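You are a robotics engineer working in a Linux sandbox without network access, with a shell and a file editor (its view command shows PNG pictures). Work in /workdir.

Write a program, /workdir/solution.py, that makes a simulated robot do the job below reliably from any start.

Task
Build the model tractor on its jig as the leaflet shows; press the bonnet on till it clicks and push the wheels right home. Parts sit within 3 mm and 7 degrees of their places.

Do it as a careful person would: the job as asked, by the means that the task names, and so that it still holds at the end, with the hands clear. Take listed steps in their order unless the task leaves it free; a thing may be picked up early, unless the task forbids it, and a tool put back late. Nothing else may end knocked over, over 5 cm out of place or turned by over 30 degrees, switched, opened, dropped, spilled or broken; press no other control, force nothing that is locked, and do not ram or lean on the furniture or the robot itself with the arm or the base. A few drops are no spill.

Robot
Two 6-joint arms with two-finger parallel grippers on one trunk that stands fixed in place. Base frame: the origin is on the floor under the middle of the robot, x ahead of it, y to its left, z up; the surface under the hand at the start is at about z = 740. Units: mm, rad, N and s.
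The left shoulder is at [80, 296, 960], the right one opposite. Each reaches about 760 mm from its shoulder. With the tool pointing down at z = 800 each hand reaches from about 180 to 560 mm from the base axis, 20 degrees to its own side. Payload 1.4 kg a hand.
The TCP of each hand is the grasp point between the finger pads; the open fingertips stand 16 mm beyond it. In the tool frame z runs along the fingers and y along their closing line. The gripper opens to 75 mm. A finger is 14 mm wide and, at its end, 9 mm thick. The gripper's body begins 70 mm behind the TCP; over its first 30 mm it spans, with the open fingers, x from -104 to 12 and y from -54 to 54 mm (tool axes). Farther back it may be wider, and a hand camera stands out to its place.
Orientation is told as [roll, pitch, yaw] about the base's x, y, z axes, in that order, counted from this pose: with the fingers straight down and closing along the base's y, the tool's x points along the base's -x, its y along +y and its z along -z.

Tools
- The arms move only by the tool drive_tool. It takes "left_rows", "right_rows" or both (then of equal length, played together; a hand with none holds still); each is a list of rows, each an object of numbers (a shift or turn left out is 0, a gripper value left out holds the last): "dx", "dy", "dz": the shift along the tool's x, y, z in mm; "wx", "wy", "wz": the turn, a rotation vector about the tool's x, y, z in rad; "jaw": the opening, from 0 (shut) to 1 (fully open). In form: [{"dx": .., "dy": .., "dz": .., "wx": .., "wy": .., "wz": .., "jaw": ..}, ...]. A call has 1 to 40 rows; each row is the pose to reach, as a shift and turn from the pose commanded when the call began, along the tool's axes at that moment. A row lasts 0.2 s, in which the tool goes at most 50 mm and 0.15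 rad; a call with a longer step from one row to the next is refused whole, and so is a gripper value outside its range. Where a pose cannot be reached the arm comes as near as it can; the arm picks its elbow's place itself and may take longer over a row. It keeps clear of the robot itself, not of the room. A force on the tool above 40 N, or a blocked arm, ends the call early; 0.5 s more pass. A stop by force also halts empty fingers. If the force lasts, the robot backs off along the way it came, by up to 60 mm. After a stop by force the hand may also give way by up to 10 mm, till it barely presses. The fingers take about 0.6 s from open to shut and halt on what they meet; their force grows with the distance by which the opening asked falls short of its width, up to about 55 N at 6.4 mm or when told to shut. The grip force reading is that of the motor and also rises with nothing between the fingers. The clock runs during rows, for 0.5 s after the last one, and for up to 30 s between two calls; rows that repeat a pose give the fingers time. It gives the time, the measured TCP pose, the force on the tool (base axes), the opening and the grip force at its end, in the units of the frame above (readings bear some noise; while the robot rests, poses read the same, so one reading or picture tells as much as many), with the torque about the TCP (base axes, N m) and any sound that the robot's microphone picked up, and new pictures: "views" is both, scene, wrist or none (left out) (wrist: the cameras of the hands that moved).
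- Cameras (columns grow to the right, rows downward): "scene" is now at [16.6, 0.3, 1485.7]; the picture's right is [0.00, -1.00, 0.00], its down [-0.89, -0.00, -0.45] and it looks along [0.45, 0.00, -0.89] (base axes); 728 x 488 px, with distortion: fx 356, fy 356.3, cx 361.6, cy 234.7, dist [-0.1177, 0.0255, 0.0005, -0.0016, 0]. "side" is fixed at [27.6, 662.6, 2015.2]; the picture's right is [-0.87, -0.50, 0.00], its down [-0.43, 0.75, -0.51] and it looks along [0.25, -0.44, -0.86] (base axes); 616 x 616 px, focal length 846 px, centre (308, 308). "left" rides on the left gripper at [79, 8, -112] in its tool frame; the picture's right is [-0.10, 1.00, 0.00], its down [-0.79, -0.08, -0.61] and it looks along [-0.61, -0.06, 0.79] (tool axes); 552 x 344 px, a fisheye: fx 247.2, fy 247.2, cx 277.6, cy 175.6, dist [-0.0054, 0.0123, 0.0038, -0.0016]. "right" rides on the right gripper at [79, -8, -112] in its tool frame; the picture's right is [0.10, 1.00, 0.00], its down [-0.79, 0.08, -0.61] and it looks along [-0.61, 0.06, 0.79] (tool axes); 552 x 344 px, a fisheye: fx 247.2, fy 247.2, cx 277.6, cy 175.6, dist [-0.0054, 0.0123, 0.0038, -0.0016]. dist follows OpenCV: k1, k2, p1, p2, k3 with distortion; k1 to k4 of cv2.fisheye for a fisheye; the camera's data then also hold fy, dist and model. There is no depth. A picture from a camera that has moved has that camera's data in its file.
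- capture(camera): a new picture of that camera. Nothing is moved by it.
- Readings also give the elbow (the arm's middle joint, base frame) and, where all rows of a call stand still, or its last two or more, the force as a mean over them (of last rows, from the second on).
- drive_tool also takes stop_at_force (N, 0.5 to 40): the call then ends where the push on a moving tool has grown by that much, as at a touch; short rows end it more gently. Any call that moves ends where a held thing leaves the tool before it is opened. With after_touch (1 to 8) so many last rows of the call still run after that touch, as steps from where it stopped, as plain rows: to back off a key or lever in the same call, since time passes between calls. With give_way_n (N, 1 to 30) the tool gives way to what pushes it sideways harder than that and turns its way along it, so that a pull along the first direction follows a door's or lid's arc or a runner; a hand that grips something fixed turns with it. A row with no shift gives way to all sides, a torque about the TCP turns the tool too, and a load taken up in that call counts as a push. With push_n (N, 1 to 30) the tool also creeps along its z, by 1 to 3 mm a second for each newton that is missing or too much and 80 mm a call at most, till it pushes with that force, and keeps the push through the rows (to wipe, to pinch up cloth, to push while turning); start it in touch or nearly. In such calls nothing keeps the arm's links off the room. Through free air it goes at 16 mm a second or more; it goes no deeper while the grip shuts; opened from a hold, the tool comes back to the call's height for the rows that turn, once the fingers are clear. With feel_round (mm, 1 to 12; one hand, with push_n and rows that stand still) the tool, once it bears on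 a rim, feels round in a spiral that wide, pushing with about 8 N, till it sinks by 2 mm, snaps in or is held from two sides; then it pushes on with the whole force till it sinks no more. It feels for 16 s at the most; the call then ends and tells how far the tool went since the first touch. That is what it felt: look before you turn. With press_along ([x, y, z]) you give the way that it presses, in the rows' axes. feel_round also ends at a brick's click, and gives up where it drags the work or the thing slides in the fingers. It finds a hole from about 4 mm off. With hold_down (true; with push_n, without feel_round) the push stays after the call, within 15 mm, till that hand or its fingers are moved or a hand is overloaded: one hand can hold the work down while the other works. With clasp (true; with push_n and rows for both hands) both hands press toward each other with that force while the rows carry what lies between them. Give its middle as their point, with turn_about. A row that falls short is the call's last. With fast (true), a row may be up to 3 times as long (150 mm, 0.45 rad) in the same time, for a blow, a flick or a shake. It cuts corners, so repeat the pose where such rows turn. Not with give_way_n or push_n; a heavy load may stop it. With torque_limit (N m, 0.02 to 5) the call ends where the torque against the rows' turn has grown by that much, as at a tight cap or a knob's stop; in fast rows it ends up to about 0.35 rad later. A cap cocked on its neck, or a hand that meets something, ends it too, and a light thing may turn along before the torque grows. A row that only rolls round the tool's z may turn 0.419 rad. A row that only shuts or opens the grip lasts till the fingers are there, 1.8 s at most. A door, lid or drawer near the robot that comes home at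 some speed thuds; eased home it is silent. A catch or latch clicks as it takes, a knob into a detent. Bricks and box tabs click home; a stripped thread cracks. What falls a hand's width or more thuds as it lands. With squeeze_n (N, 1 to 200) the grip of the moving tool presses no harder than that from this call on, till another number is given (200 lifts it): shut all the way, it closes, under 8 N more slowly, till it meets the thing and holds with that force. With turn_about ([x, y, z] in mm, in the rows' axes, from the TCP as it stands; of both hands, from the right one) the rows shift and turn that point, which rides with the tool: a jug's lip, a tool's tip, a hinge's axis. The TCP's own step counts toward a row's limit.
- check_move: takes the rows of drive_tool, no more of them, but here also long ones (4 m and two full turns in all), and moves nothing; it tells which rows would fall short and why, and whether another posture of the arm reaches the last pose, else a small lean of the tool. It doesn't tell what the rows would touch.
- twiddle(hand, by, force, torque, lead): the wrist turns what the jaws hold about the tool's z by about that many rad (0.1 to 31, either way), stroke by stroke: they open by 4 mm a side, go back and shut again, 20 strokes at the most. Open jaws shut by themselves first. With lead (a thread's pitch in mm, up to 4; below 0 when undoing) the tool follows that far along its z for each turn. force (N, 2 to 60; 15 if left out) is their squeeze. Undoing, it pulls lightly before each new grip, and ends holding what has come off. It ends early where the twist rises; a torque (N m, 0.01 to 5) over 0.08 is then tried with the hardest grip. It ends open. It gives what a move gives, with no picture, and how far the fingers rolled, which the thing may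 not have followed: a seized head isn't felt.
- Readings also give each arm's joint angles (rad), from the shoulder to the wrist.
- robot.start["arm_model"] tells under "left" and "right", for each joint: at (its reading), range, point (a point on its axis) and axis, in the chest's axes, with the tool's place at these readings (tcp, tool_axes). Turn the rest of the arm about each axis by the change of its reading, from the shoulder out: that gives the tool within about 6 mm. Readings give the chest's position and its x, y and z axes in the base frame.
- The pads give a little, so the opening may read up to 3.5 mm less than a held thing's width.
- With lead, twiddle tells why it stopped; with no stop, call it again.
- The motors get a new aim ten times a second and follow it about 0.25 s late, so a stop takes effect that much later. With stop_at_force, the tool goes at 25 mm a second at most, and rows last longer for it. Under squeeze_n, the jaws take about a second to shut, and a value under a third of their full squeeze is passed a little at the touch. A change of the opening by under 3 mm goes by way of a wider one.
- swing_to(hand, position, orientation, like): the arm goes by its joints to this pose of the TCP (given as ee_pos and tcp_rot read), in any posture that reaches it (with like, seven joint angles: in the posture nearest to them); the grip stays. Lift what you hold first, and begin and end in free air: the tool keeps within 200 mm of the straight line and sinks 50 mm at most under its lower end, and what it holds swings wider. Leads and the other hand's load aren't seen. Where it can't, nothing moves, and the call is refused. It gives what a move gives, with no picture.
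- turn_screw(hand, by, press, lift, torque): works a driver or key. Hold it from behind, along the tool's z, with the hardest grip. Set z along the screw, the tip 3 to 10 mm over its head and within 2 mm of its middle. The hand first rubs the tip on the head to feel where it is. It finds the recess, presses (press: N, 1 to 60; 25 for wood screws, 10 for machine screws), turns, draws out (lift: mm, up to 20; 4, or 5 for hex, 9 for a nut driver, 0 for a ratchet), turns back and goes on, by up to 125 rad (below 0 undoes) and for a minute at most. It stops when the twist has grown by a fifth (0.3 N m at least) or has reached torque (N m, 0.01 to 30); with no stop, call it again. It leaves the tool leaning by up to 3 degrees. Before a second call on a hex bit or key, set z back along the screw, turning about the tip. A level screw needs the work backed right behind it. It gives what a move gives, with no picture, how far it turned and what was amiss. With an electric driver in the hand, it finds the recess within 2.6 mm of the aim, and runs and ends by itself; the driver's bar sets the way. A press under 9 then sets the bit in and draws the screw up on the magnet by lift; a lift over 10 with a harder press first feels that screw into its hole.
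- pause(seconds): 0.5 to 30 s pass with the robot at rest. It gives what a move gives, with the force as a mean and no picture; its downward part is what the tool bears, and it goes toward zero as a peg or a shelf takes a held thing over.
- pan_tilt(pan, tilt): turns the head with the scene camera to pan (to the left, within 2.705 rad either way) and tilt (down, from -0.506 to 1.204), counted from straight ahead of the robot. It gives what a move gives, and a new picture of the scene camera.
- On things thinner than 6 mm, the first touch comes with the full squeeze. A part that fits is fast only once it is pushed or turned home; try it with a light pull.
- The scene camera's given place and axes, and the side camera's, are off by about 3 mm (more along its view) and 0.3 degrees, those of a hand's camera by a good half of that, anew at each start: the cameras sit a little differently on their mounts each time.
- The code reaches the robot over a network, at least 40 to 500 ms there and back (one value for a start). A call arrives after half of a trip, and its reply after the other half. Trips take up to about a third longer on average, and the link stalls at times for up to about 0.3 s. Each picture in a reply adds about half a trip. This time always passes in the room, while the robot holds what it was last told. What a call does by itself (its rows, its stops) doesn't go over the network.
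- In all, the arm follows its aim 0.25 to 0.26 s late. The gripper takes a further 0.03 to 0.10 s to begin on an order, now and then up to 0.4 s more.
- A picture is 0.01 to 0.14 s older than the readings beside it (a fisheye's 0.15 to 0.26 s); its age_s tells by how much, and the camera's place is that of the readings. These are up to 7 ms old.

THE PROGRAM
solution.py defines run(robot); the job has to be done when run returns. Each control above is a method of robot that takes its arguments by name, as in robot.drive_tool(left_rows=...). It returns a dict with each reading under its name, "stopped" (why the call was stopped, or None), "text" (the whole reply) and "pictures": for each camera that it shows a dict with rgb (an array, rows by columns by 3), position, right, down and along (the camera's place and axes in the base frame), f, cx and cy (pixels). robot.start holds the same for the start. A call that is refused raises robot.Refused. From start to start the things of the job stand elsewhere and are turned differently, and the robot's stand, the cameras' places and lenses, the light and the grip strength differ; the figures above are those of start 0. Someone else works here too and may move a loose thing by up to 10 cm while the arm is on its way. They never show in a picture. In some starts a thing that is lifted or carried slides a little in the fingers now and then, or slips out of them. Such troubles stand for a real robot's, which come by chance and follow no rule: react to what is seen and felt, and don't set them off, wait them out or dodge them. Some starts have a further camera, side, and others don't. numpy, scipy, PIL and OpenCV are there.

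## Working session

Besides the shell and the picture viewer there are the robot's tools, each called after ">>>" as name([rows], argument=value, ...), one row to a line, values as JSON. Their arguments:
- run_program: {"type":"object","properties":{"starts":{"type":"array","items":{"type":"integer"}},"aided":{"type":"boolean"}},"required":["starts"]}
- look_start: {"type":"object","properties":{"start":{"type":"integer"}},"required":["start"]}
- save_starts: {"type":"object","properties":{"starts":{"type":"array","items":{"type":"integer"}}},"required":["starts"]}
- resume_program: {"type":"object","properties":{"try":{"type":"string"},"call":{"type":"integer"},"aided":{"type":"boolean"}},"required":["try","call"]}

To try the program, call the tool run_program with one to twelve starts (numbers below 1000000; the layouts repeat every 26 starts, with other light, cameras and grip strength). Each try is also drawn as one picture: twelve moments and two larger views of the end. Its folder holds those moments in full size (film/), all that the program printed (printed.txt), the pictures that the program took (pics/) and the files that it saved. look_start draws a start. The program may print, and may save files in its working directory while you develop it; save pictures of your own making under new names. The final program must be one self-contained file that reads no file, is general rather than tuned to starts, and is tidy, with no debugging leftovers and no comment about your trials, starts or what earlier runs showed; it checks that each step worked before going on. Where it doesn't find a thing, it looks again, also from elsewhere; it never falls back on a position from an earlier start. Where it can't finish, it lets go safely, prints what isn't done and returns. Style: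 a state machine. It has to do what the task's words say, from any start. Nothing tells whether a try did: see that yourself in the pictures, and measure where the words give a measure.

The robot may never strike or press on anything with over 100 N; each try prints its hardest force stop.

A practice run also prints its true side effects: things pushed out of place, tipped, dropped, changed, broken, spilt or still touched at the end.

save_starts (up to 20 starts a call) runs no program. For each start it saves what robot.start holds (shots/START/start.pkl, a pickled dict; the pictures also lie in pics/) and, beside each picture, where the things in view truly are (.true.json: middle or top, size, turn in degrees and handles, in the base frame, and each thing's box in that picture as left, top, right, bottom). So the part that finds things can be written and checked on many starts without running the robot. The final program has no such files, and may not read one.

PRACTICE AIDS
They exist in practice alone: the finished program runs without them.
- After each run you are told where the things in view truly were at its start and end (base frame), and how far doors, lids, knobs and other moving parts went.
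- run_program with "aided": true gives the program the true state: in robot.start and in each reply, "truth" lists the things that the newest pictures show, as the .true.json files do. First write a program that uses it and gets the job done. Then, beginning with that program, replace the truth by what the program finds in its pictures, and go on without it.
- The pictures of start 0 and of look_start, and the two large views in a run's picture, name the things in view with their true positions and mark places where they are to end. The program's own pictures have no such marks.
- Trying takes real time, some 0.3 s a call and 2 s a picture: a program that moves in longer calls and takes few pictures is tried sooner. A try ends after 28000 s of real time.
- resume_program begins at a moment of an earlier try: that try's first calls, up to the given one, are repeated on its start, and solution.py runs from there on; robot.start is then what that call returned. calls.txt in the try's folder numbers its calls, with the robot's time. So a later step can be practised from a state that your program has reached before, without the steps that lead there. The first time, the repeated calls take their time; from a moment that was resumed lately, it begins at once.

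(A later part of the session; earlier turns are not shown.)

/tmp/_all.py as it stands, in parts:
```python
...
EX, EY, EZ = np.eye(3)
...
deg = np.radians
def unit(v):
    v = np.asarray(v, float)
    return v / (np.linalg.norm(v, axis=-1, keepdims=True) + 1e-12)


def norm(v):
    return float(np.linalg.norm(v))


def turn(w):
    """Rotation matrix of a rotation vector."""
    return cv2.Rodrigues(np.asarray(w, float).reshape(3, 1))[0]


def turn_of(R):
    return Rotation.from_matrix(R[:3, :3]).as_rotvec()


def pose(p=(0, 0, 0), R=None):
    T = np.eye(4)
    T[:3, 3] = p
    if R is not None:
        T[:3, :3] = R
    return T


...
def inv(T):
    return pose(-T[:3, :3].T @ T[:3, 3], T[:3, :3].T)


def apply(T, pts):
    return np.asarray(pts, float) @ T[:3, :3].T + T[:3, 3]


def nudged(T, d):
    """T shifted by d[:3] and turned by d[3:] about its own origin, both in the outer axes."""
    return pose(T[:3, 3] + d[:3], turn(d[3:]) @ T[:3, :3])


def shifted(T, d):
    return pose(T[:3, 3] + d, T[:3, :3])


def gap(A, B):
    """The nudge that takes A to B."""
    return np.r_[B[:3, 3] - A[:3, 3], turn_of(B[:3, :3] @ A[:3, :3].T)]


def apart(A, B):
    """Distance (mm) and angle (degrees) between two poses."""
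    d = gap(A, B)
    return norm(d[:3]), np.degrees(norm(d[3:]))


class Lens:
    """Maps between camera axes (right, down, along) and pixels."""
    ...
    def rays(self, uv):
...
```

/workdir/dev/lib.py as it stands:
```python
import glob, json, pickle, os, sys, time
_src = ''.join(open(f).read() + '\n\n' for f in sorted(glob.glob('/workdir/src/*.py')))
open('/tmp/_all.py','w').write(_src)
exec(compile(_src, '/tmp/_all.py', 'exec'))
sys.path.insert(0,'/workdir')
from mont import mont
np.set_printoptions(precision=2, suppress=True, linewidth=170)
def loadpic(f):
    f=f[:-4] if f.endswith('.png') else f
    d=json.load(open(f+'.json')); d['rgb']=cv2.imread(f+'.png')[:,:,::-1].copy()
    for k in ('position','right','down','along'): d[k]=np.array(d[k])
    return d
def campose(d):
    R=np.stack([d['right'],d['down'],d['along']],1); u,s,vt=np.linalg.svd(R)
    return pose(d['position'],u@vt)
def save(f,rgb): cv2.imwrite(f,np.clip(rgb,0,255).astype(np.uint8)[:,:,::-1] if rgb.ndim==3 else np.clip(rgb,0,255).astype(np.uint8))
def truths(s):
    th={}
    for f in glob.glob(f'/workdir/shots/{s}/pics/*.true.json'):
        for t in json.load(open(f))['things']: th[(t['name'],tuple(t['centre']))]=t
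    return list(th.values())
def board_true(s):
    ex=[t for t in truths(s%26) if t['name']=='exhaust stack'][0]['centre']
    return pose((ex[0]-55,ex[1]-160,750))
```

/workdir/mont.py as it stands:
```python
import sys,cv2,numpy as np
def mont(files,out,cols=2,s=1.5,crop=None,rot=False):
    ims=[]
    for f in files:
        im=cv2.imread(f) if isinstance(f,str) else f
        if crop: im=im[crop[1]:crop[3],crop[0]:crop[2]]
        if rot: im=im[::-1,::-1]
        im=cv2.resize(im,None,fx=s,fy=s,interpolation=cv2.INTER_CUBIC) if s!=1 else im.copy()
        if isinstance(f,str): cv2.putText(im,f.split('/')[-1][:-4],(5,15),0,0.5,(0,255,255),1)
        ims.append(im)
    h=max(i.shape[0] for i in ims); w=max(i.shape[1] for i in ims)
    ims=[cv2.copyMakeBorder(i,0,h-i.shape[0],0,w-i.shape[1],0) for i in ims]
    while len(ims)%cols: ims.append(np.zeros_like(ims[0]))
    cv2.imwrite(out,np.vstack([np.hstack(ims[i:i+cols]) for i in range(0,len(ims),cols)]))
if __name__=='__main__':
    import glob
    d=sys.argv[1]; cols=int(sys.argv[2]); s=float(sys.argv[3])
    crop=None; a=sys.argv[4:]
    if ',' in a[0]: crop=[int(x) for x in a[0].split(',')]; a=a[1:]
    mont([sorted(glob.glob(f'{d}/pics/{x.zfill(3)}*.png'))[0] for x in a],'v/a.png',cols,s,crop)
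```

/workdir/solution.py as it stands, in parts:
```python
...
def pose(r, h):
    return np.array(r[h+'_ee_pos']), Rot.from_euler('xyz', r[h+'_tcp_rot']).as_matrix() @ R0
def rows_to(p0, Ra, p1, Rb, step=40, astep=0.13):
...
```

```bash
cd /workdir; cat > src/30_mat.py <<'E'
# ----------------------------------------------------------------------------------------------
# The mat: its printed grid tells where a camera is. Board frame: origin on the mat under the
# middle of the chassis, x across the tractor (away from the robot), y toward its nose, z up.
# ----------------------------------------------------------------------------------------------
MAT_LO, MAT_HI = np.array([-123.0, -308.0]), np.array([193.0, 308.0])
LINES = (np.array([-103.3, -83.8, -63.8, -44.35, -24.3, -5.05, 15.0, 34.5, 54.5, 73.9, 93.9, 113.4, 133.4,
                   152.7, 172.8, 184.8]),
         np.array([-299.5, -287.5, -267.2, -247.9, -227.5, -208.3, -187.9, -168.7, -148.3, -129.05, -108.65, -89.4,
                   -69.0, -49.75, -29.4, -10.2, 10.2, 29.4, 49.75, 69.0, 89.4, 108.65, 129.05, 148.3, 168.7, 187.9,
                   208.3, 227.5, 247.9, 267.2, 287.5, 299.5]))
PITCH = (19.73, 19.82)


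def blueness(rgb):
    f = cv2.GaussianBlur(rgb.astype(np.float32), (0, 0), 0.8)
    return (f[..., 2] - f[..., 0]) / (f.sum(-1) + 25)


def mat_mask(rgb):
    b = blueness(rgb)
    strong = b[b > 0.12]
    level = np.median(strong) if strong.size > 200 else 0.24
    return b > 0.55 * level


def ridge_points(rgb, mask):
    """Middles and directions of the thin light lines on the mat."""
    inside = cv2.morphologyEx(mask.astype(np.uint8), cv2.MORPH_CLOSE, np.ones((3, 3), np.uint8))
    inside = cv2.erode(inside, np.ones((7, 7), np.uint8)) > 0
    g = np.log(cv2.GaussianBlur(rgb[..., :2].astype(np.float32).mean(-1), (0, 0), 1.0) + 8)
    gy, gx = np.gradient(g)
    xx, yy, xy = (cv2.Sobel(g, cv2.CV_32F, a, b, ksize=3) / 4 for a, b in ((2, 0), (0, 2), (1, 1)))
    strength = np.hypot((xx - yy) / 2, xy) - (xx + yy) / 2
    a, b = (cv2.GaussianBlur(m * strength, (0, 0), 1.8) for m in (yy - xx, -2 * xy))
    angle = 0.5 * np.arctan2(b, a)
    nx, ny = np.cos(angle), np.sin(angle)
    curve = xx * nx * nx + 2 * xy * nx * ny + yy * ny * ny
    t = -(gx * nx + gy * ny) / np.minimum(curve, -1e-6)
    floor = max(0.006, 1.5 * np.median(np.abs(curve[inside]))) if inside.any() else 1
    v, u = np.nonzero(inside & (curve < -floor) & (np.abs(t * nx) <= 0.55) & (np.abs(t * ny) <= 0.55))
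    n = np.stack([nx[v, u], ny[v, u]], 1).astype(float)
    return np.stack([u, v], 1) + n * t[v, u, None], n[:, ::-1] * [1, -1]


def on_plane(cam, rays, z=0.0):
    d = rays @ cam[:3, :3].T
    return cam[:3, 3] + d * ((z - cam[2, 3]) / np.minimum(d[..., 2], -1e-3))[..., None]


class Grid:
    """The grid lines that one picture shows."""

    def __init__(self, rgb, lens):
        self.mask = mat_mask(rgb)
        uv, along = ridge_points(rgb, self.mask)
        self.f = lens.f[0]
        self.rays = lens.rays(uv)
        self.planes = unit(np.cross(self.rays, lens.rays(uv + along)))

    def level(self, cam):
        """Turns the camera till the lines run along the board's axes."""
        R = cam[:3, :3]
        for width in (0.2, 0.15, 0.1, 0.07, 0.05, 0.04, 0.04):
            n = self.planes @ R.T
            down = -(self.rays @ R[2])
            k = np.abs(n[:, :2]).argmin(1)
            e = n[np.arange(len(n)), k]
            J = np.cross(n, np.eye(3)[k])
            w = (down > 0.4) / (1 + (e / width) ** 2) ** 2
            R = turn(-np.linalg.solve((J.T * w) @ J + 0.5 * np.eye(3), (J.T * w) @ e)) @ R
        return pose(cam[:3, 3], R)

    def families(self, cam):
        """For each line piece: the board coordinate that is constant along it, and whether it is usable."""
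        n = self.planes @ cam[:3, :3].T
        d = self.rays @ cam[:3, :3].T
        slant = np.abs(n[:, :2]) / np.sqrt(1 - d[:, :2] ** 2)
        return slant.argmax(1), (slant.min(1) < 0.2) & (d[:, 2] < -0.3)

    def phase(self, cam):
        """Shifts the camera to the height and the nearest place at which the lines repeat as printed."""
        k, ok = self.families(cam)
        flat = on_plane(cam, self.rays)[:, :2] - cam[:2, 3]
        heights = np.arange(-24, 24.1, 0.75)
        scale = 1 + heights / cam[2, 3]
        sums = [np.exp(2j * np.pi / PITCH[a] * np.outer(scale, flat[ok & (k == a), a])).sum(1) for a in (0, 1)]
        i = int(np.argmax(np.abs(sums[0]) + np.abs(sums[1])))
        step = [0, 0, heights[i]]
        for a in (0, 1):
            printed = np.exp(2j * np.pi / PITCH[a] * (LINES[a][1:-1] - cam[a, 3])).sum()
            step[a] = np.angle(printed * np.conj(sums[a][i])) / (2 * np.pi) * PITCH[a]
        return shifted(cam, np.array(step))

    def terms(self, cam, width):
        """Misses (px) of the line pieces, their slopes for a nudge of the camera, and their weights."""
        k, ok = self.families(cam)
        p = on_plane(cam, self.rays)
        at = p[np.arange(len(p)), k]
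        for a in (0, 1):
            lines = LINES[a]
            at[k == a] = lines[np.searchsorted((lines[1:] + lines[:-1]) / 2, at[k == a])]
            ok &= (p[:, a] > lines[0] - 3) & (p[:, a] < lines[-1] + 3)
        k, at, d = k[ok], at[ok], self.rays[ok] @ cam[:3, :3].T
        across = np.eye(3)[k]
        v = across * (at - cam[k, 3])[:, None] - EZ * cam[2, 3]
        n = np.cross(np.eye(3)[1 - k], v)
        size = np.linalg.norm(n, axis=1)
        n /= size[:, None]
        e = self.f * (n * d).sum(1)
        reach = cam[2, 3] / -d[:, 2]
        J = self.f * np.hstack([n / reach[:, None], np.cross(d, n)])
        return e, J, np.maximum(1 - (e / width) ** 2, 0) ** 2

    def settle(self, cam, widths=(5, 4, 3, 2.5, 2, 1.5, 1.5)):
        """Fits the camera to the lines. Gives its pose, the weight of the support and its information."""
        damp = np.diag([0.02] * 3 + [500.0] * 3)
        for width in widths:
            e, J, w = self.terms(cam, width)
            H = (J.T * w) @ J
            cam = nudged(cam, -np.linalg.solve(H + damp, (J.T * w) @ e))
        return cam, float(w.sum()), H
E
cat > dev/t3.py <<'E'
from lib import *
B=board_true(0)
for f in sorted(glob.glob('/workdir/runs/003_start0/pics/*_[lr]*.png')):
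    d=loadpic(f); t=time.time(); L=Lens(d); G=Grid(d['rgb'],L); T0=inv(B)@campose(d)
    T1=G.level(T0); T2=G.phase(T1); T,s,H=G.settle(T2)
    e,J,w=G.terms(T,1.5)
    g=gap(T0,T)
    print(f[-13:],len(G.rays),len(e),int(s),'rms %.2f'%np.sqrt((w*e*e).sum()/w.sum()),'d',g[:3],np.degrees(g[3:]),'lev',np.array(apart(T1,T)),np.array(apart(T2,T)),'sd',np.sqrt(np.diag(np.linalg.inv(H+1e-9*np.eye(6))))[:3],'%.2fs'%(time.time()-t))
E
cd dev; python3 t3.py
```

```text
/000_left.png 2906 2201 750 rms 0.51 d [ -2.62  -8.24 -29.73] [-8.65 -5.96  1.32] lev [30.96  1.28] [7.94 1.28] sd [0.85 0.61 0.84] 0.08s
000_right.png 1000 388 164 rms 0.50 d [ -8.49  -0.34 -18.5 ] [14.21  2.01  1.87] lev [20.36  0.59] [7.03 0.59] sd [2.19 1.83 5.06] 0.06s
/003_left.png 6103 4752 1767 rms 0.46 d [-28.11  -4.41   8.31] [-4.61 -2.56  0.43] lev [29.64  3.69] [20.09  3.69] sd [0.39 0.3  0.23] 0.09s
/006_left.png 6579 5444 2068 rms 0.47 d [-1.27 -8.33  3.23] [-3.8  -0.74  0.61] lev [9.03 1.9 ] [9.03 1.9 ] sd [0.38 0.21 0.15] 0.11s
/008_left.png 5574 4557 1431 rms 0.51 d [  3.25   0.1  -19.24] [-6.5   0.11  0.2 ] lev [19.52  1.27] [4.47 1.27] sd [0.37 0.27 0.18] 0.13s
/010_left.png 5555 4524 1424 rms 0.50 d [  2.98   0.17 -19.57] [-6.54  0.06  0.24] lev [19.79  1.15] [4.22 1.15] sd [0.37 0.27 0.18] 0.13s
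/013_left.png 5894 4855 1490 rms 0.48 d [  0.62  -1.26 -21.56] [-6.26 -0.66  0.42] lev [21.6   1.79] [7.59 1.79] sd [0.33 0.24 0.15] 0.14s
/015_left.png 4633 3665 3311 rms 0.28 d [11.88 -2.14 -4.56] [-0.43 -2.18  0.55] lev [12.9  2.9] [11.26  2.9 ] sd [0.21 0.14 0.1 ] 0.12s
/018_left.png 3861 3135 2472 rms 0.39 d [-27.37  19.43  -3.24] [-0.93 -2.1   0.82] lev [33.72  5.54] [28.75  5.54] sd [0.37 0.24 0.17] 0.11s
/022_left.png 1494 1240 472 rms 0.45 d [ -1.25   8.91 -21.74] [-4.79 -1.98 -0.15] lev [23.53  2.96] [13.17  2.96] sd [0.93 0.57 0.46] 0.07s
/024_left.png 678 140 114 rms 0.21 d [ -0.66   0.26 -21.62] [-52.56  15.51 -20.6 ] lev [21.63  0.65] [2.91 0.65] sd [ 7672.21 31622.48 30680.07] 0.06s
/028_left.png 5380 4666 1627 rms 0.49 d [ 5.82 -2.83 -5.14] [-4.33  1.3   0.23] lev [8.26 2.05] [6.92 2.05] sd [0.47 0.16 0.19] 0.11s
/030_left.png 4546 3698 3400 rms 0.25 d [-6.27 -0.06 -4.11] [ 0.53 -2.04  0.78] lev [7.5  4.26] [15.13  4.26] sd [0.11 0.08 0.09] 0.08s
/033_left.png 3069 2547 1469 rms 0.41 d [ 0.81  5.79 -5.21] [-1.56  0.03 -0.08] lev [7.83 3.34] [16.59  3.34] sd [0.26 0.21 0.28] 0.10s
/035_left.png 2908 2301 656 rms 0.53 d [-3.12 -1.97 -4.91] [-5.53 -1.3   0.23] lev [6.15 1.24] [8.18 1.24] sd [0.26 0.24 0.39] 0.10s
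039_right.png 3596 2868 1172 rms 0.49 d [ 4.58 -8.96 -0.51] [ 5.83  1.37 -0.09] lev [10.08  1.61] [3.16 1.61] sd [0.4  0.27 0.33] 0.09s
041_right.png 4772 4040 1791 rms 0.50 d [11.86  8.89  1.02] [ 3.17  2.69 -0.45] lev [14.86  2.77] [12.5   2.77] sd [0.45 0.23 0.24] 0.12s
```

```bash
cd /workdir; python3 - <<'E'
s=open('src/30_mat.py').read()
a=s.index('    def level(self'); b=s.index('    def families')
s=s[:a]+s[b:]
a=s.index('    def phase(self'); b=s.index('    def terms')
s=s[:a]+'''    def search(self, cam, span):
        """Turns (by up to span degrees) and shifts of the camera at which the lines repeat as printed."""
        k, ok = self.families(cam)
        d = self.rays @ cam[:3, :3].T
        steps = deg(np.arange(-span, span + 0.1, 1.5))
        turns = np.stack(np.meshgrid(steps, steps, steps), -1).reshape(-1, 3)
        Rs = Rotation.from_rotvec(turns).as_matrix().astype(np.float32)
        heights = cam[2, 3] * (1 + 0.016 * np.arange(-1, 1.01, 1 / max(2, round(65 * (4 + span) / cam[2, 3])))
                               * max(2, round(65 * (4 + span) / cam[2, 3])))
        sums = []
        for a in (0, 1):
            mine = np.nonzero(ok & (k == a))[0]
            if len(mine) < 15:
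                return []
            mine = mine[np.argsort(d[mine, 2])][:max(150, int(0.75 * len(mine)))]
            q = Rs @ d[mine[::max(1, len(mine) // 200)]].T.astype(np.float32)
            wave = (q[:, a] / -q[:, 2])[:, None] * (2 * np.pi / PITCH[a] * heights).astype(np.float32)[:, None]
            sums.append(np.cos(wave).mean(-1) + 1j * np.sin(wave).mean(-1))
        score = np.abs(sums[0]) + np.abs(sums[1])
        found = []
        for i in np.argsort(-score.max(1))[:3]:
            j = score[i].argmax()
            step = [0, 0, heights[j] - cam[2, 3]]
            for a in (0, 1):
                printed = np.exp(2j * np.pi / PITCH[a] * (LINES[a][1:-1] - cam[a, 3])).sum()
                step[a] = np.angle(printed * np.conj(sums[a][i, j])) / (2 * np.pi) * PITCH[a]
            found.append(nudged(cam, np.r_[step, turns[i]]))
        return found

'''+s[b:]
s=s.replace("(slant.min(1) < 0.2)","(slant.min(1) < 0.35)")
open('src/30_mat.py','w').write(s)
E
cat > dev/t3.py <<'E'
from lib import *
B=board_true(0)
for f in sorted(glob.glob('/workdir/runs/003_start0/pics/*_[lr]*.png')):
    d=loadpic(f); t=time.time(); L=Lens(d); G=Grid(d['rgb'],L); T0=inv(B)@campose(d)
    c=G.search(T0,6)
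    if not c: print(f,'none'); continue
    T,s,H=max((G.settle(x) for x in c),key=lambda r:r[1])
    e,J,w=G.terms(T,1.5)
    g=gap(T0,T)
    print(f[-13:],len(G.rays),len(e),int(s),'rms %.2f'%np.sqrt((w*e*e).sum()/w.sum()),'d',g[:3],np.degrees(g[3:]),'sd',np.sqrt(np.diag(np.linalg.inv(H+1e-9*np.eye(6))))[:3],'%.2fs'%(time.time()-t))
E
cd dev; python3 t3.py
```

```text
/000_left.png 2906 2607 2310 rms 0.30 d [-6.98 -0.17 -6.15] [-0.1  -2.62  0.65] sd [0.53 0.44 0.44] 0.10s
000_right.png 1000 824 699 rms 0.34 d [-2.96  1.49 -0.07] [ 0.28 -0.89 -1.18] sd [1.12 0.76 2.06] 0.07s
/003_left.png 6103 5593 5146 rms 0.24 d [-6.06 -1.07 -6.13] [-0.69 -2.38  0.6 ] sd [0.17 0.12 0.09] 0.14s
/006_left.png 6579 6098 5566 rms 0.24 d [-7.15 -1.94 -6.05] [-0.46 -2.23  0.56] sd [0.14 0.09 0.07] 0.16s
/008_left.png 5574 5070 4647 rms 0.25 d [-7.31 -2.73 -6.08] [-0.79 -2.19  0.39] sd [0.18 0.13 0.1 ] 0.15s
/010_left.png 5555 5034 4608 rms 0.25 d [-7.32 -2.7  -6.14] [-0.78 -2.2   0.39] sd [0.18 0.13 0.09] 0.12s
/013_left.png 5894 5388 4996 rms 0.24 d [-7.25 -2.95 -6.69] [-0.61 -2.44  0.43] sd [0.16 0.12 0.09] 0.13s
/015_left.png 4633 4114 3765 rms 0.24 d [-7.87 -2.03 -4.64] [-0.46 -2.19  0.57] sd [0.19 0.12 0.1 ] 0.12s
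/018_left.png 3861 3400 2972 rms 0.29 d [11.42 -0.55 -2.95] [-0.88 -2.22  0.84] sd [0.36 0.21 0.14] 0.10s
/022_left.png 1494 701 635 rms 0.27 d [14.76 -1.08 -2.8 ] [-0.72 -1.66  0.54] sd [1.12 0.41 0.57] 0.08s
/024_left.png 678 90 85 rms 0.20 d [10.   -8.81 -3.31] [-1.   -3.47  1.43] sd [4.77 1.39 2.74] 0.07s
/028_left.png 5380 5044 4526 rms 0.27 d [-6.91  0.32 -4.81] [ 0.18 -2.35  0.75] sd [0.17 0.09 0.08] 0.12s
/030_left.png 4546 4052 3659 rms 0.25 d [-6.27 -0.03 -4.14] [ 0.52 -2.04  0.78] sd [0.11 0.07 0.09] 0.12s
/033_left.png 3069 2821 2639 rms 0.23 d [-6.3  -0.56 -4.06] [ 0.47 -2.13  0.44] sd [0.13 0.12 0.18] 0.11s
/035_left.png 2908 2602 2233 rms 0.30 d [-6.52  0.75 -5.18] [-0.16 -2.4   0.38] sd [0.13 0.17 0.19] 0.12s
039_right.png 3596 3304 2867 rms 0.28 d [-3.1  -0.41 -1.01] [-0.11 -0.51 -1.23] sd [0.21 0.17 0.16] 0.13s
041_right.png 4772 4395 3942 rms 0.25 d [-2.1   2.6  -1.44] [ 0.08 -0.8  -1.16] sd [0.24 0.12 0.13] 0.12s
```

```bash
cd /workdir; cat > dev/mk.py <<'E'
"""usage: mk.py [exp.py]  -> writes solution.py from src/*.py (+ the experiment, which overrides run)"""
import glob,sys
src='\n\n'.join(open(f).read().rstrip('\n')+'\n' for f in sorted(glob.glob('/workdir/src/*.py')))
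for f in sys.argv[1:]: src+='\n\n'+open(f).read()
compile(src,'solution.py','exec')
open('/workdir/solution.py','w').write(src); print(len(src.splitlines()),'lines')
E
cat > src/20_kinematics.py <<'E'
# ----------------------------------------------------------------------------------------------
# Kinematics of one arm (base frame)
# ----------------------------------------------------------------------------------------------
JOINTS = [0, 1, 3, 4, 5, 6]


def read_pose(reply, side):
    return pose(reply[side + '_ee_pos'], Rotation.from_euler('xyz', reply[side + '_tcp_rot']).as_matrix() @ TOOL_DOWN)


def cross_matrix(a):
    return np.array([[0, -a[2], a[1]], [a[2], 0, -a[0]], [-a[1], a[0], 0]])


class Chain:
    """Forward and inverse kinematics; joint angles may come in batches."""

    def __init__(self, start, side):
        model = start['arm_model'][side]
        chest = pose(start['chest position'], np.array(start['chest axes'], float).T)
        self.at = np.array(model['at'])[JOINTS]
        self.lo, self.hi = np.array(model['range'])[JOINTS].T
        self.axes = unit(np.array(model['axis'])[JOINTS] @ chest[:3, :3].T)
        self.points = apply(chest, np.array(model['point'])[JOINTS])
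        self.tool = chest @ pose(model['tcp'], Rotation.from_matrix(np.array(model['tool_axes']).T).as_matrix())
        self.K = [cross_matrix(a) for a in self.axes]

    def frames(self, q):
        """Tool poses, and the joints' axes and points."""
        q = np.asarray(q, float)
        R, p = np.broadcast_to(np.eye(3), q.shape[:-1] + (3, 3)), np.zeros(q.shape[:-1] + (3,))
        axes, points = [], []
        for i, K in enumerate(self.K):
            axes.append(R @ self.axes[i])
            points.append(R @ self.points[i] + p)
            a = (q[..., i] - self.at[i])[..., None, None]
            R = R @ (np.eye(3) + np.sin(a) * K + (1 - np.cos(a)) * (K @ K))
            p = points[-1] - R @ self.points[i]
        T = np.zeros(q.shape[:-1] + (4, 4))
        T[..., :3, :3], T[..., :3, 3], T[..., 3, 3] = R @ self.tool[:3, :3], R @ self.tool[:3, 3] + p, 1
        return T, np.stack(axes, -2), np.stack(points, -2)

    def fk(self, q):
        return self.frames(q)[0]

    def fk_jacobian(self, q):
        T, axes, points = self.frames(q)
        J = np.concatenate([np.cross(axes, T[..., None, :3, 3] - points), axes], -1)
        return T, np.swapaxes(J, -1, -2)

    def polish(self, goal, q, rounds=4):
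        """Newton steps toward one tool pose."""
        for _ in range(rounds):
            T, J = self.fk_jacobian(q)
            q = q + np.linalg.solve(J, gap(T, goal))
        return q
E
cat > dev/e1.py <<'E'
import time, pickle
def run(robot):
    print('wall', time.time())
    rng=np.random.default_rng(0)
    r=robot.start; ch={s:Chain(r,s) for s in ('left','right')}
    log=[]
    goal={'left':pose((400,220,900),TOOL_DOWN),'right':pose((500,-200,930),turn([0,-0.5,0])@turn([0,0,0.8])@TOOL_DOWN)}
    cmd={};qc={}
    for s in goal:
        e=Rotation.from_matrix(goal[s][:3,:3]@TOOL_DOWN).as_euler('xyz')
        r=robot.swing_to(hand=s,position=list(map(float,goal[s][:3,3])),orientation=list(map(float,e)))
        print(r['text'])
        cmd[s]=goal[s]; qc[s]=ch[s].polish(goal[s],np.array(r[s+'_joint angles'])[JOINTS])
    q0=dict(qc)
    def row(A,B):
        D=inv(A)@B
        return dict(zip(('dx','dy','dz','wx','wy','wz'),map(float,np.r_[D[:3,3],turn_of(D)])))
    def go(qs,tag):
        nonlocal r
        n=1
        for s in qs:
            d,a=apart(cmd[s],ch[s].fk(qs[s])); n=max(n,int(np.ceil(d/20)),int(np.ceil(a/4)))
        kw={s+'_rows':[row(cmd[s],ch[s].fk(qc[s]+(qs[s]-qc[s])*(i+1)/n)) for i in range(n)] for s in qs}
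        r=robot.drive_tool(**kw)
        for s in qs: qc[s]=qs[s]; cmd[s]=ch[s].fk(qs[s])
        log.append((tag,dict(qc),{k:v for k,v in r.items() if k!='pictures'}))
    log.append(('swing',dict(qc),r))
    for amp in [0.004]*6+[-0.004]*12+[0.008]*10+[-0.008]*10+[0.03,-0.03,0.03,0.06,-0.06,-0.03]:
        go({s:qc[s]+amp*np.array([1,-1,1,1,1,1])*np.array([1,1,1,1.5,1.5,1.5]) for s in qc},'ramp')
    r=robot.pause(seconds=2); log.append(('pause',dict(qc),r))
    for k in range(40):
        go({s:q0[s]+rng.uniform(-1,1,6)*np.array([1,1,1,1.5,2,3])*(0.02 if k%2 else 0.07) for s in qc},'rand')
    r=robot.pause(seconds=2); log.append(('pause',dict(qc),r))
    print(robot.check_move(left_rows=[{'dx':-200}])['text'])
    print(robot.check_move(left_rows=[{'wy':-0.8}])['text'])
    print(robot.check_move(left_rows=[{'wy':0.8}])['text'])
    pickle.dump(({k:v for k,v in robot.start.items() if k!='pictures'},log),open('log.pkl','wb'))
    print('wall', time.time())
E
python3 dev/mk.py dev/e1.py
```

```text
340 lines
```

>>> run_program(starts=[1,2,3], aided=true)

```text
start 1: the program ran to its end; ended at 113 s after 91 calls; force stops 0; side effects: none; picture: runs/004_start1/film.png
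truly, at the start (base frame, mm): engine block middle [353.0, 58.0, 765.0], turned 46.0 degrees; radiator middle [503.0, 373.0, 760.0], turned -98.0 degrees; exhaust stack middle [525.0, 160.0, 776.0], turned -90.0 degrees; steering wheel middle [545.0, 309.0, 756.0], turned -3.0 degrees; tractor seat middle [392.0, 210.0, 769.0], turned -74.0 degrees; mudguard middle [415.0, 128.0, 759.0], turned -13.0 degrees; big rear wheel middle [390.0, -190.0, 791.0], turned -90.0 degrees; small front wheel middle [605.0, -135.0, 774.0], turned -90.0 degrees; mudguard middle [553.0, -178.0, 759.0], turned 138.0 degrees; big rear wheel middle [490.0, -250.0, 791.0], turned -90.0 degrees; small front wheel middle [605.0, -230.0, 774.0], turned -90.0 degrees; bonnet middle [508.0, 221.0, 766.0], turned 12.0 degrees; tractor chassis middle [470.0, 0.0, 816.0], turned -90.0 degrees; tractor kit board middle [505.0, 0.0, 769.0], turned -90.0 degrees
truly, at the end (base frame, mm): engine block middle [353.0, 58.0, 765.0], turned 46.0 degrees; radiator middle [503.0, 373.0, 760.0], turned -98.0 degrees; exhaust stack middle [525.0, 160.0, 776.0], turned -90.0 degrees; steering wheel middle [545.0, 309.0, 756.0], turned -3.0 degrees; tractor seat middle [392.0, 210.0, 769.0], turned -74.0 degrees; mudguard middle [415.0, 128.0, 759.0], turned -13.0 degrees; big rear wheel middle [390.0, -190.0, 791.0], turned -90.0 degrees; small front wheel middle [605.0, -135.0, 774.0], turned -90.0 degrees; mudguard middle [553.0, -178.0, 759.0], turned 138.0 degrees; big rear wheel middle [490.0, -250.0, 791.0], turned -90.0 degrees; small front wheel middle [605.0, -230.0, 774.0], turned -90.0 degrees; bonnet middle [508.0, 221.0, 766.0], turned 12.0 degrees; tractor chassis middle [470.0, 0.0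, 816.0], turned -90.0 degrees; tractor kit board middle [505.0, 0.0, 769.0], turned -90.0 degrees; tractor leaflet middle [806.0, -5.0, 873.0], turned -94.0 degrees
wall 1797851019.2550585
t: 1.1
left_ee_pos: [392.0, 220.7, 904.1]
left_tcp_rot: [0.009, 0.037, 0.052]
left_force: [1.3, 1.1, 0.0]
left_moment: [-0.12, 0.11, 0.11]
left_gripper_width: 75.1
left_grip_force: 0.0
left_joint angles: [0.202, 0.494, 0.0, 1.515, 1.169, 1.571, 0.255]
left_elbow: [200.6, 271.8, 1192.9]
right_ee_pos: [300.0, -147.7, 1009.5]
right_tcp_rot: [0.0, -0.003, 0.012]
right_force: [-1.0, -0.6, 0.5]
right_moment: [-0.02, -0.01, -0.01]
right_gripper_width: 75.0
right_grip_force: 0.1
right_joint angles: [0.496, 0.195, 0.0, 1.492, 1.45, 1.573, 0.483]
right_elbow: [124.6, -264.0, 1223.0]
chest position: [0.0, 0.2, 960.0]
chest axes: [[1.0, 0.0, -0.0001], [0.0, 1.0, -0.0001], [0.0001, 0.0001, 1.0]]
head pan, tilt: [-0.061, 1.026]
t: 2.4
left_ee_pos: [399.6, 221.6, 902.5]
left_tcp_rot: [0.002, 0.003, 0.015]
left_force: [1.2, -0.5, 0.9]
left_moment: [0.02, 0.07, 0.04]
left_gripper_width: 75.1
left_grip_force: 0.0
left_joint angles: [0.201, 0.494, 0.0, 1.517, 1.136, 1.571, 0.215]
left_elbow: [200.6, 271.8, 1192.9]
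right_ee_pos: [482.0, -197.6, 930.0]
right_tcp_rot: [-0.29, -0.328, 0.757]
right_force: [2.1, 0.2, 1.5]
right_moment: [0.1, 0.14, 0.0]
right_gripper_width: 75.0
right_grip_force: 0.0
right_joint angles: [0.328, 0.408, 0.0, 1.56, 0.759, 1.703, -0.408]
right_elbow: [176.6, -259.4, 1204.2]
chest position: [-0.1, 0.1, 960.0]
chest axes: [[1.0, 0.0, 0.0], [0.0, 1.0, 0.0], [0.0, 0.0, 1.0]]
head pan, tilt: [-0.061, 1.026]
left hand would fall short: row 1 (row 1: joint 4 at its end (1 is at the shoulder); short by 94.0 mm and 0.0 rad; no clear posture reaches the last pose from here; it does with the tool turned by [-0.017, -0.524, 0.0] rad about the base axes)
every row is in reach
left hand would fall short: row 1 (row 1: joint 4 at its end (1 is at the shoulder); short by 1.0 mm and 0.489 rad; no clear posture reaches the last pose from here; it does with the tool turned by [-0.017, -0.524, 0.0] rad about the base axes)
wall 1797851110.658062

start 2: the program ran to its end; ended at 103 s after 91 calls; force stops 0; side effects: none; picture: runs/004_start2/film.png
truly, at the start (base frame, mm): engine block middle [414.0, 368.0, 755.0], turned 98.0 degrees; radiator middle [262.0, 236.0, 760.0], turned -45.0 degrees; exhaust stack middle [475.0, 160.0, 776.0], turned -90.0 degrees; steering wheel middle [435.0, 293.0, 756.0], turned 88.0 degrees; tractor seat middle [604.0, 73.0, 769.0], turned 125.0 degrees; mudguard middle [466.0, 116.0, 759.0], turned 3.0 degrees; big rear wheel middle [340.0, -190.0, 791.0], turned -90.0 degrees; small front wheel middle [555.0, -135.0, 774.0], turned -90.0 degrees; mudguard middle [484.0, -221.0, 759.0], turned -98.0 degrees; big rear wheel middle [440.0, -250.0, 791.0], turned -90.0 degrees; small front wheel middle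 [555.0, -230.0, 774.0], turned -90.0 degrees; bonnet middle [405.0, 206.0, 766.0], turned -90.0 degrees; tractor chassis middle [420.0, 0.0, 816.0], turned -90.0 degrees; tractor kit board middle [455.0, 0.0, 769.0], turned -90.0 degrees
truly, at the end (base frame, mm): engine block middle [414.0, 368.0, 755.0], turned 98.0 degrees; radiator middle [262.0, 236.0, 760.0], turned -45.0 degrees; exhaust stack middle [475.0, 160.0, 776.0], turned -90.0 degrees; steering wheel middle [435.0, 293.0, 756.0], turned 88.0 degrees; tractor seat middle [604.0, 73.0, 769.0], turned 125.0 degrees; mudguard middle [466.0, 116.0, 759.0], turned 3.0 degrees; big rear wheel middle [340.0, -190.0, 791.0], turned -90.0 degrees; small front wheel middle [555.0, -135.0, 774.0], turned -90.0 degrees; mudguard middle [484.0, -221.0, 759.0], turned -98.0 degrees; big rear wheel middle [440.0, -250.0, 791.0], turned -90.0 degrees; small front wheel middle [555.0, -230.0, 774.0], turned -90.0 degrees; bonnet middle [405.0, 206.0, 766.0], turned -90.0 degrees; tractor chassis middle [420.0, 0.0, 816.0], turned -90.0 degrees; tractor kit board middle [455.0, 0.0, 769.0], turned -90.0 degrees; tractor leaflet middle [745.0, 0.0, 873.0], turned -90.0 degrees
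wall 1797851019.571656
t: 1.1
left_ee_pos: [386.4, 222.4, 900.5]
left_tcp_rot: [0.019, 0.045, 0.039]
left_force: [-2.9, 1.4, -2.2]
left_moment: [-0.08, 0.12, 0.08]
left_gripper_width: 74.8
left_grip_force: 0.0
left_joint angles: [0.206, 0.485, 0.0, 1.545, 1.159, 1.578, 0.243]
left_elbow: [201.7, 270.7, 1194.3]
right_ee_pos: [279.2, -442.2, 1006.5]
right_tcp_rot: [-0.01, 0.004, -0.009]
right_force: [-0.5, 0.8, -0.7]
right_moment: [-0.01, 0.05, -0.01]
right_gripper_width: 75.0
right_grip_force: 0.0
right_joint angles: [-0.49, 0.105, 0.0, 1.609, 1.424, 1.583, -0.48]
right_elbow: [101.4, -322.0, 1224.4]
chest position: [0.2, 0.1, 959.8]
chest axes: [[1.0, 0.0, -0.0001], [0.0, 1.0, -0.0001], [0.0001, 0.0001, 1.0]]
head pan, tilt: [0.133, 1.049]
t: 2.4
left_ee_pos: [392.9, 223.0, 899.1]
left_tcp_rot: [0.012, 0.018, 0.011]
left_force: [-5.3, 1.0, -1.1]
left_moment: [0.05, 0.02, 0.01]
left_gripper_width: 74.8
left_grip_force: 0.0
left_joint angles: [0.204, 0.487, 0.0, 1.545, 1.131, 1.578, 0.215]
left_elbow: [201.7, 270.7, 1194.3]
right_ee_pos: [483.3, -197.5, 925.6]
right_tcp_rot: [-0.312, -0.316, 0.85]
right_force: [-6.6, -1.0, -2.7]
right_moment: [0.09, 0.08, -0.05]
right_gripper_width: 75.0
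right_grip_force: 0.1
right_joint angles: [0.332, 0.401, 0.0, 1.593, 0.721, 1.691, -0.494]
right_elbow: [176.4, -259.2, 1200.9]
chest position: [0.1, 0.1, 959.8]
chest axes: [[1.0, 0.0002, 0.0], [-0.0002, 1.0, 0.0], [0.0, 0.0, 1.0]]
head pan, tilt: [0.133, 1.049]
left hand would fall short: row 1 (row 1: joint 4 at its end (1 is at the shoulder); short by 93.0 mm and 0.0 rad; no clear posture reaches the last pose from here; it does with the tool turned by [-0.017, -0.524, 0.0] rad about the base axes)
every row is in reach
left hand would fall short: row 1 (row 1: joint 4 at its end (1 is at the shoulder); short by 2.0 mm and 0.471 rad; no clear posture reaches the last pose from here; it does with the tool turned by [-0.017, -0.524, 0.0] rad about the base axes)
wall 1797851105.5045764

start 3: the program ran to its end; ended at 108 s after 91 calls; force stops 0; side effects: none; picture: runs/004_start3/film.png
truly, at the start (base frame, mm): engine block middle [444.0, 208.0, 765.0], turned -52.0 degrees; radiator middle [499.0, 31.0, 770.0], turned -165.0 degrees; exhaust stack middle [425.0, 110.0, 776.0], turned -90.0 degrees; steering wheel middle [330.0, 334.0, 746.0], turned 123.0 degrees; tractor seat middle [288.0, 248.0, 769.0], turned 74.0 degrees; mudguard middle [569.0, 159.0, 758.0], turned 90.0 degrees; big rear wheel middle [290.0, -240.0, 791.0], turned -90.0 degrees; small front wheel middle [505.0, -185.0, 774.0], turned -90.0 degrees; mudguard middle [541.0, -367.0, 757.0], turned 3.0 degrees; big rear wheel middle [390.0, -300.0, 791.0], turned -90.0 degrees; small front wheel middle [505.0, -280.0, 774.0], turned -90.0 degrees; bonnet middle [360.0, 174.0, 766.0], turned -109.0 degrees
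truly, at the end (base frame, mm): engine block middle [444.0, 208.0, 765.0], turned -52.0 degrees; radiator middle [499.0, 31.0, 770.0], turned -165.0 degrees; exhaust stack middle [425.0, 110.0, 776.0], turned -90.0 degrees; steering wheel middle [330.0, 334.0, 746.0], turned 123.0 degrees; tractor seat middle [288.0, 248.0, 769.0], turned 74.0 degrees; mudguard middle [569.0, 159.0, 758.0], turned 90.0 degrees; big rear wheel middle [290.0, -240.0, 791.0], turned -90.0 degrees; small front wheel middle [505.0, -185.0, 774.0], turned -90.0 degrees; mudguard middle [541.0, -367.0, 757.0], turned 3.0 degrees; big rear wheel middle [390.0, -300.0, 791.0], turned -90.0 degrees; small front wheel middle [505.0, -280.0, 774.0], turned -90.0 degrees; bonnet middle [360.0, 174.0, 766.0], turned -109.0 degrees; tractor chassis middle [370.0, -50.0, 816.0], turned -90.0 degrees; tractor kit board middle [405.0, -50.0, 769.0], turned -90.0 degrees; tractor leaflet middle [695.0, -50.0, 873.0], turned -90.0 degrees
wall 1797851019.4292116
t: 1.4
left_ee_pos: [389.3, 223.3, 900.7]
left_tcp_rot: [0.002, 0.024, -0.061]
left_force: [-6.2, 0.6, -2.0]
left_moment: [0.02, 0.07, 0.0]
left_gripper_width: 75.2
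left_grip_force: 0.0
left_joint angles: [0.208, 0.478, 0.0, 1.552, 1.138, 1.569, 0.148]
left_elbow: [198.9, 272.8, 1191.5]
right_ee_pos: [260.1, -471.0, 1008.7]
right_tcp_rot: [-0.004, -0.001, -0.009]
right_force: [-0.3, 0.2, 0.6]
right_moment: [0.01, 0.0, -0.01]
right_gripper_width: 74.8
right_grip_force: 0.1
right_joint angles: [-0.611, 0.101, 0.0, 1.606, 1.431, 1.573, -0.602]
right_elbow: [98.3, -324.3, 1224.2]
chest position: [-0.1, 0.0, 959.9]
chest axes: [[1.0, -0.0001, 0.0], [0.0001, 1.0, 0.0001], [0.0, -0.0001, 1.0]]
head pan, tilt: [-0.016, 0.956]
t: 2.9
left_ee_pos: [394.3, 219.6, 902.9]
left_tcp_rot: [0.0, 0.005, -0.009]
left_force: [-6.8, 1.0, -0.9]
left_moment: [0.0, 0.03, 0.0]
left_gripper_width: 75.2
left_grip_force: 0.0
left_joint angles: [0.209, 0.478, 0.0, 1.538, 1.131, 1.569, 0.201]
left_elbow: [198.9, 272.8, 1191.5]
right_ee_pos: [488.1, -197.5, 931.9]
right_tcp_rot: [-0.335, -0.325, 0.885]
right_force: [-3.2, -1.0, 0.1]
right_moment: [0.04, 0.08, 0.07]
right_gripper_width: 74.8
right_grip_force: 0.0
right_joint angles: [0.33, 0.396, 0.0, 1.583, 0.716, 1.691, -0.527]
right_elbow: [175.1, -258.8, 1201.2]
chest position: [-0.1, 0.2, 959.9]
chest axes: [[1.0, 0.0001, 0.0], [-0.0001, 1.0, 0.0], [0.0, 0.0, 1.0]]
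head pan, tilt: [-0.016, 0.956]
left hand would fall short: row 1 (row 1: joint 4 at its end (1 is at the shoulder); short by 94.0 mm and 0.0 rad; no clear posture reaches the last pose from here; it does with the tool turned by [-0.017, -0.524, 0.0] rad about the base axes)
every row is in reach
left hand would fall short: row 1 (row 1: joint 4 at its end (1 is at the shoulder); short by 0.0 mm and 0.489 rad; no clear posture reaches the last pose from here; it does with the tool turned by [-0.017, -0.524, 0.0] rad about the base axes)
wall 1797851108.5883043
```

```bash
cd /workdir/dev; cat >> lib.py <<'E'
def plot(series,w=900,h=220,title=''):
    im=np.full((h,w,3),255,np.uint8); al=np.concatenate([np.asarray(s,float) for s in series]); lo,hi=al.min(),al.max()+1e-9
    cols=[(255,0,0),(0,0,255),(0,150,0),(200,0,200),(0,160,160),(120,120,0)]
    if lo<0<hi: y=int(h-10-(0-lo)/(hi-lo)*(h-20)); cv2.line(im,(0,y),(w,y),(200,200,200))
    for s,c in zip(series,cols):
        p=np.stack([np.linspace(10,w-10,len(s)),h-10-(np.asarray(s)-lo)/(hi-lo)*(h-20)],1).astype(np.int32)
        cv2.polylines(im,[p],False,c,1)
        for q in p: cv2.circle(im,tuple(map(int,q)),2,c,-1)
    cv2.putText(im,f'{title} [{lo:.3g},{hi:.3g}]',(5,15),0,0.5,(0,0,0)); return im
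E
cat > t4.py <<'E'
from lib import *
st,log=pickle.load(open('/workdir/runs/004_start2/log.pkl','rb'))
ims=[]
for s in ('left','right'):
    ch=Chain(st,s)
    qc=np.array([l[1][s] for l in log]); qm=np.array([np.array(l[2][s+'_joint angles'])[JOINTS] for l in log])
    qp=np.array([ch.polish(read_pose(l[2],s),q) for l,q in zip(log,qm)])
    print('fk vs read',(qp-qm).mean(0)*1e3,(qp-qm).std(0)*1e3)
    tau=[]
    for l,q in zip(log,qp):
        T,J=ch.fk_jacobian(q); tau.append(J.T@np.r_[np.array(l[2][s+'_force'])*1e-3,l[2][s+'_moment']])
    tau=np.array(tau)
    for j in range(6):
        A=np.c_[qc[:,j]-qp[:,j],np.ones(len(qc))]; k=np.linalg.lstsq(A,tau[:,j],rcond=None)[0]
        print(s,j,'kp',k,'res %.3f'%(tau[:,j]-A@k).std(), 'tau sd %.3f'%tau[:,j].std())
        ims.append(plot([(qc[:,j]-qc[0,j])*1e3,(qp[:,j]-qc[0,j])*1e3,(qc[:,j]-qp[:,j])*1e3],title=f'{s}{j}'))
cv2.imwrite('/workdir/v/a.png',np.hstack([np.vstack(ims[:6]),np.vstack(ims[6:])]))
E
python3 t4.py
```

```text
fk vs read [ 0.49 -0.05 -0.82  0.78 -0.05 -0.19] [0.72 1.   1.41 1.08 0.8  0.8 ]
left 0 kp [-38.3   -0.02] res 0.181 tau sd 0.288
left 1 kp [6.07 0.28] res 0.621 tau sd 0.629
left 2 kp [-99.72  -0.29] res 0.631 tau sd 1.461
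left 3 kp [-36.6   0.2] res 0.948 tau sd 1.068
left 4 kp [0.8  0.02] res 0.123 tau sd 0.123
left 5 kp [-3.3  -0.01] res 0.051 tau sd 0.070
fk vs read [-0.19 -0.6  -0.13  0.87  0.09  0.  ] [0.66 0.86 1.15 1.13 0.89 0.84]
right 0 kp [-31.49   0.02] res 0.344 tau sd 0.411
right 1 kp [10.01  0.23] res 0.743 tau sd 0.763
right 2 kp [-106.71   -0.19] res 0.816 tau sd 1.683
right 3 kp [-32.87   0.11] res 1.073 tau sd 1.203
right 4 kp [-0.1  -0.03] res 0.163 tau sd 0.163
right 5 kp [-5.54  0.01] res 0.114 tau sd 0.148
```

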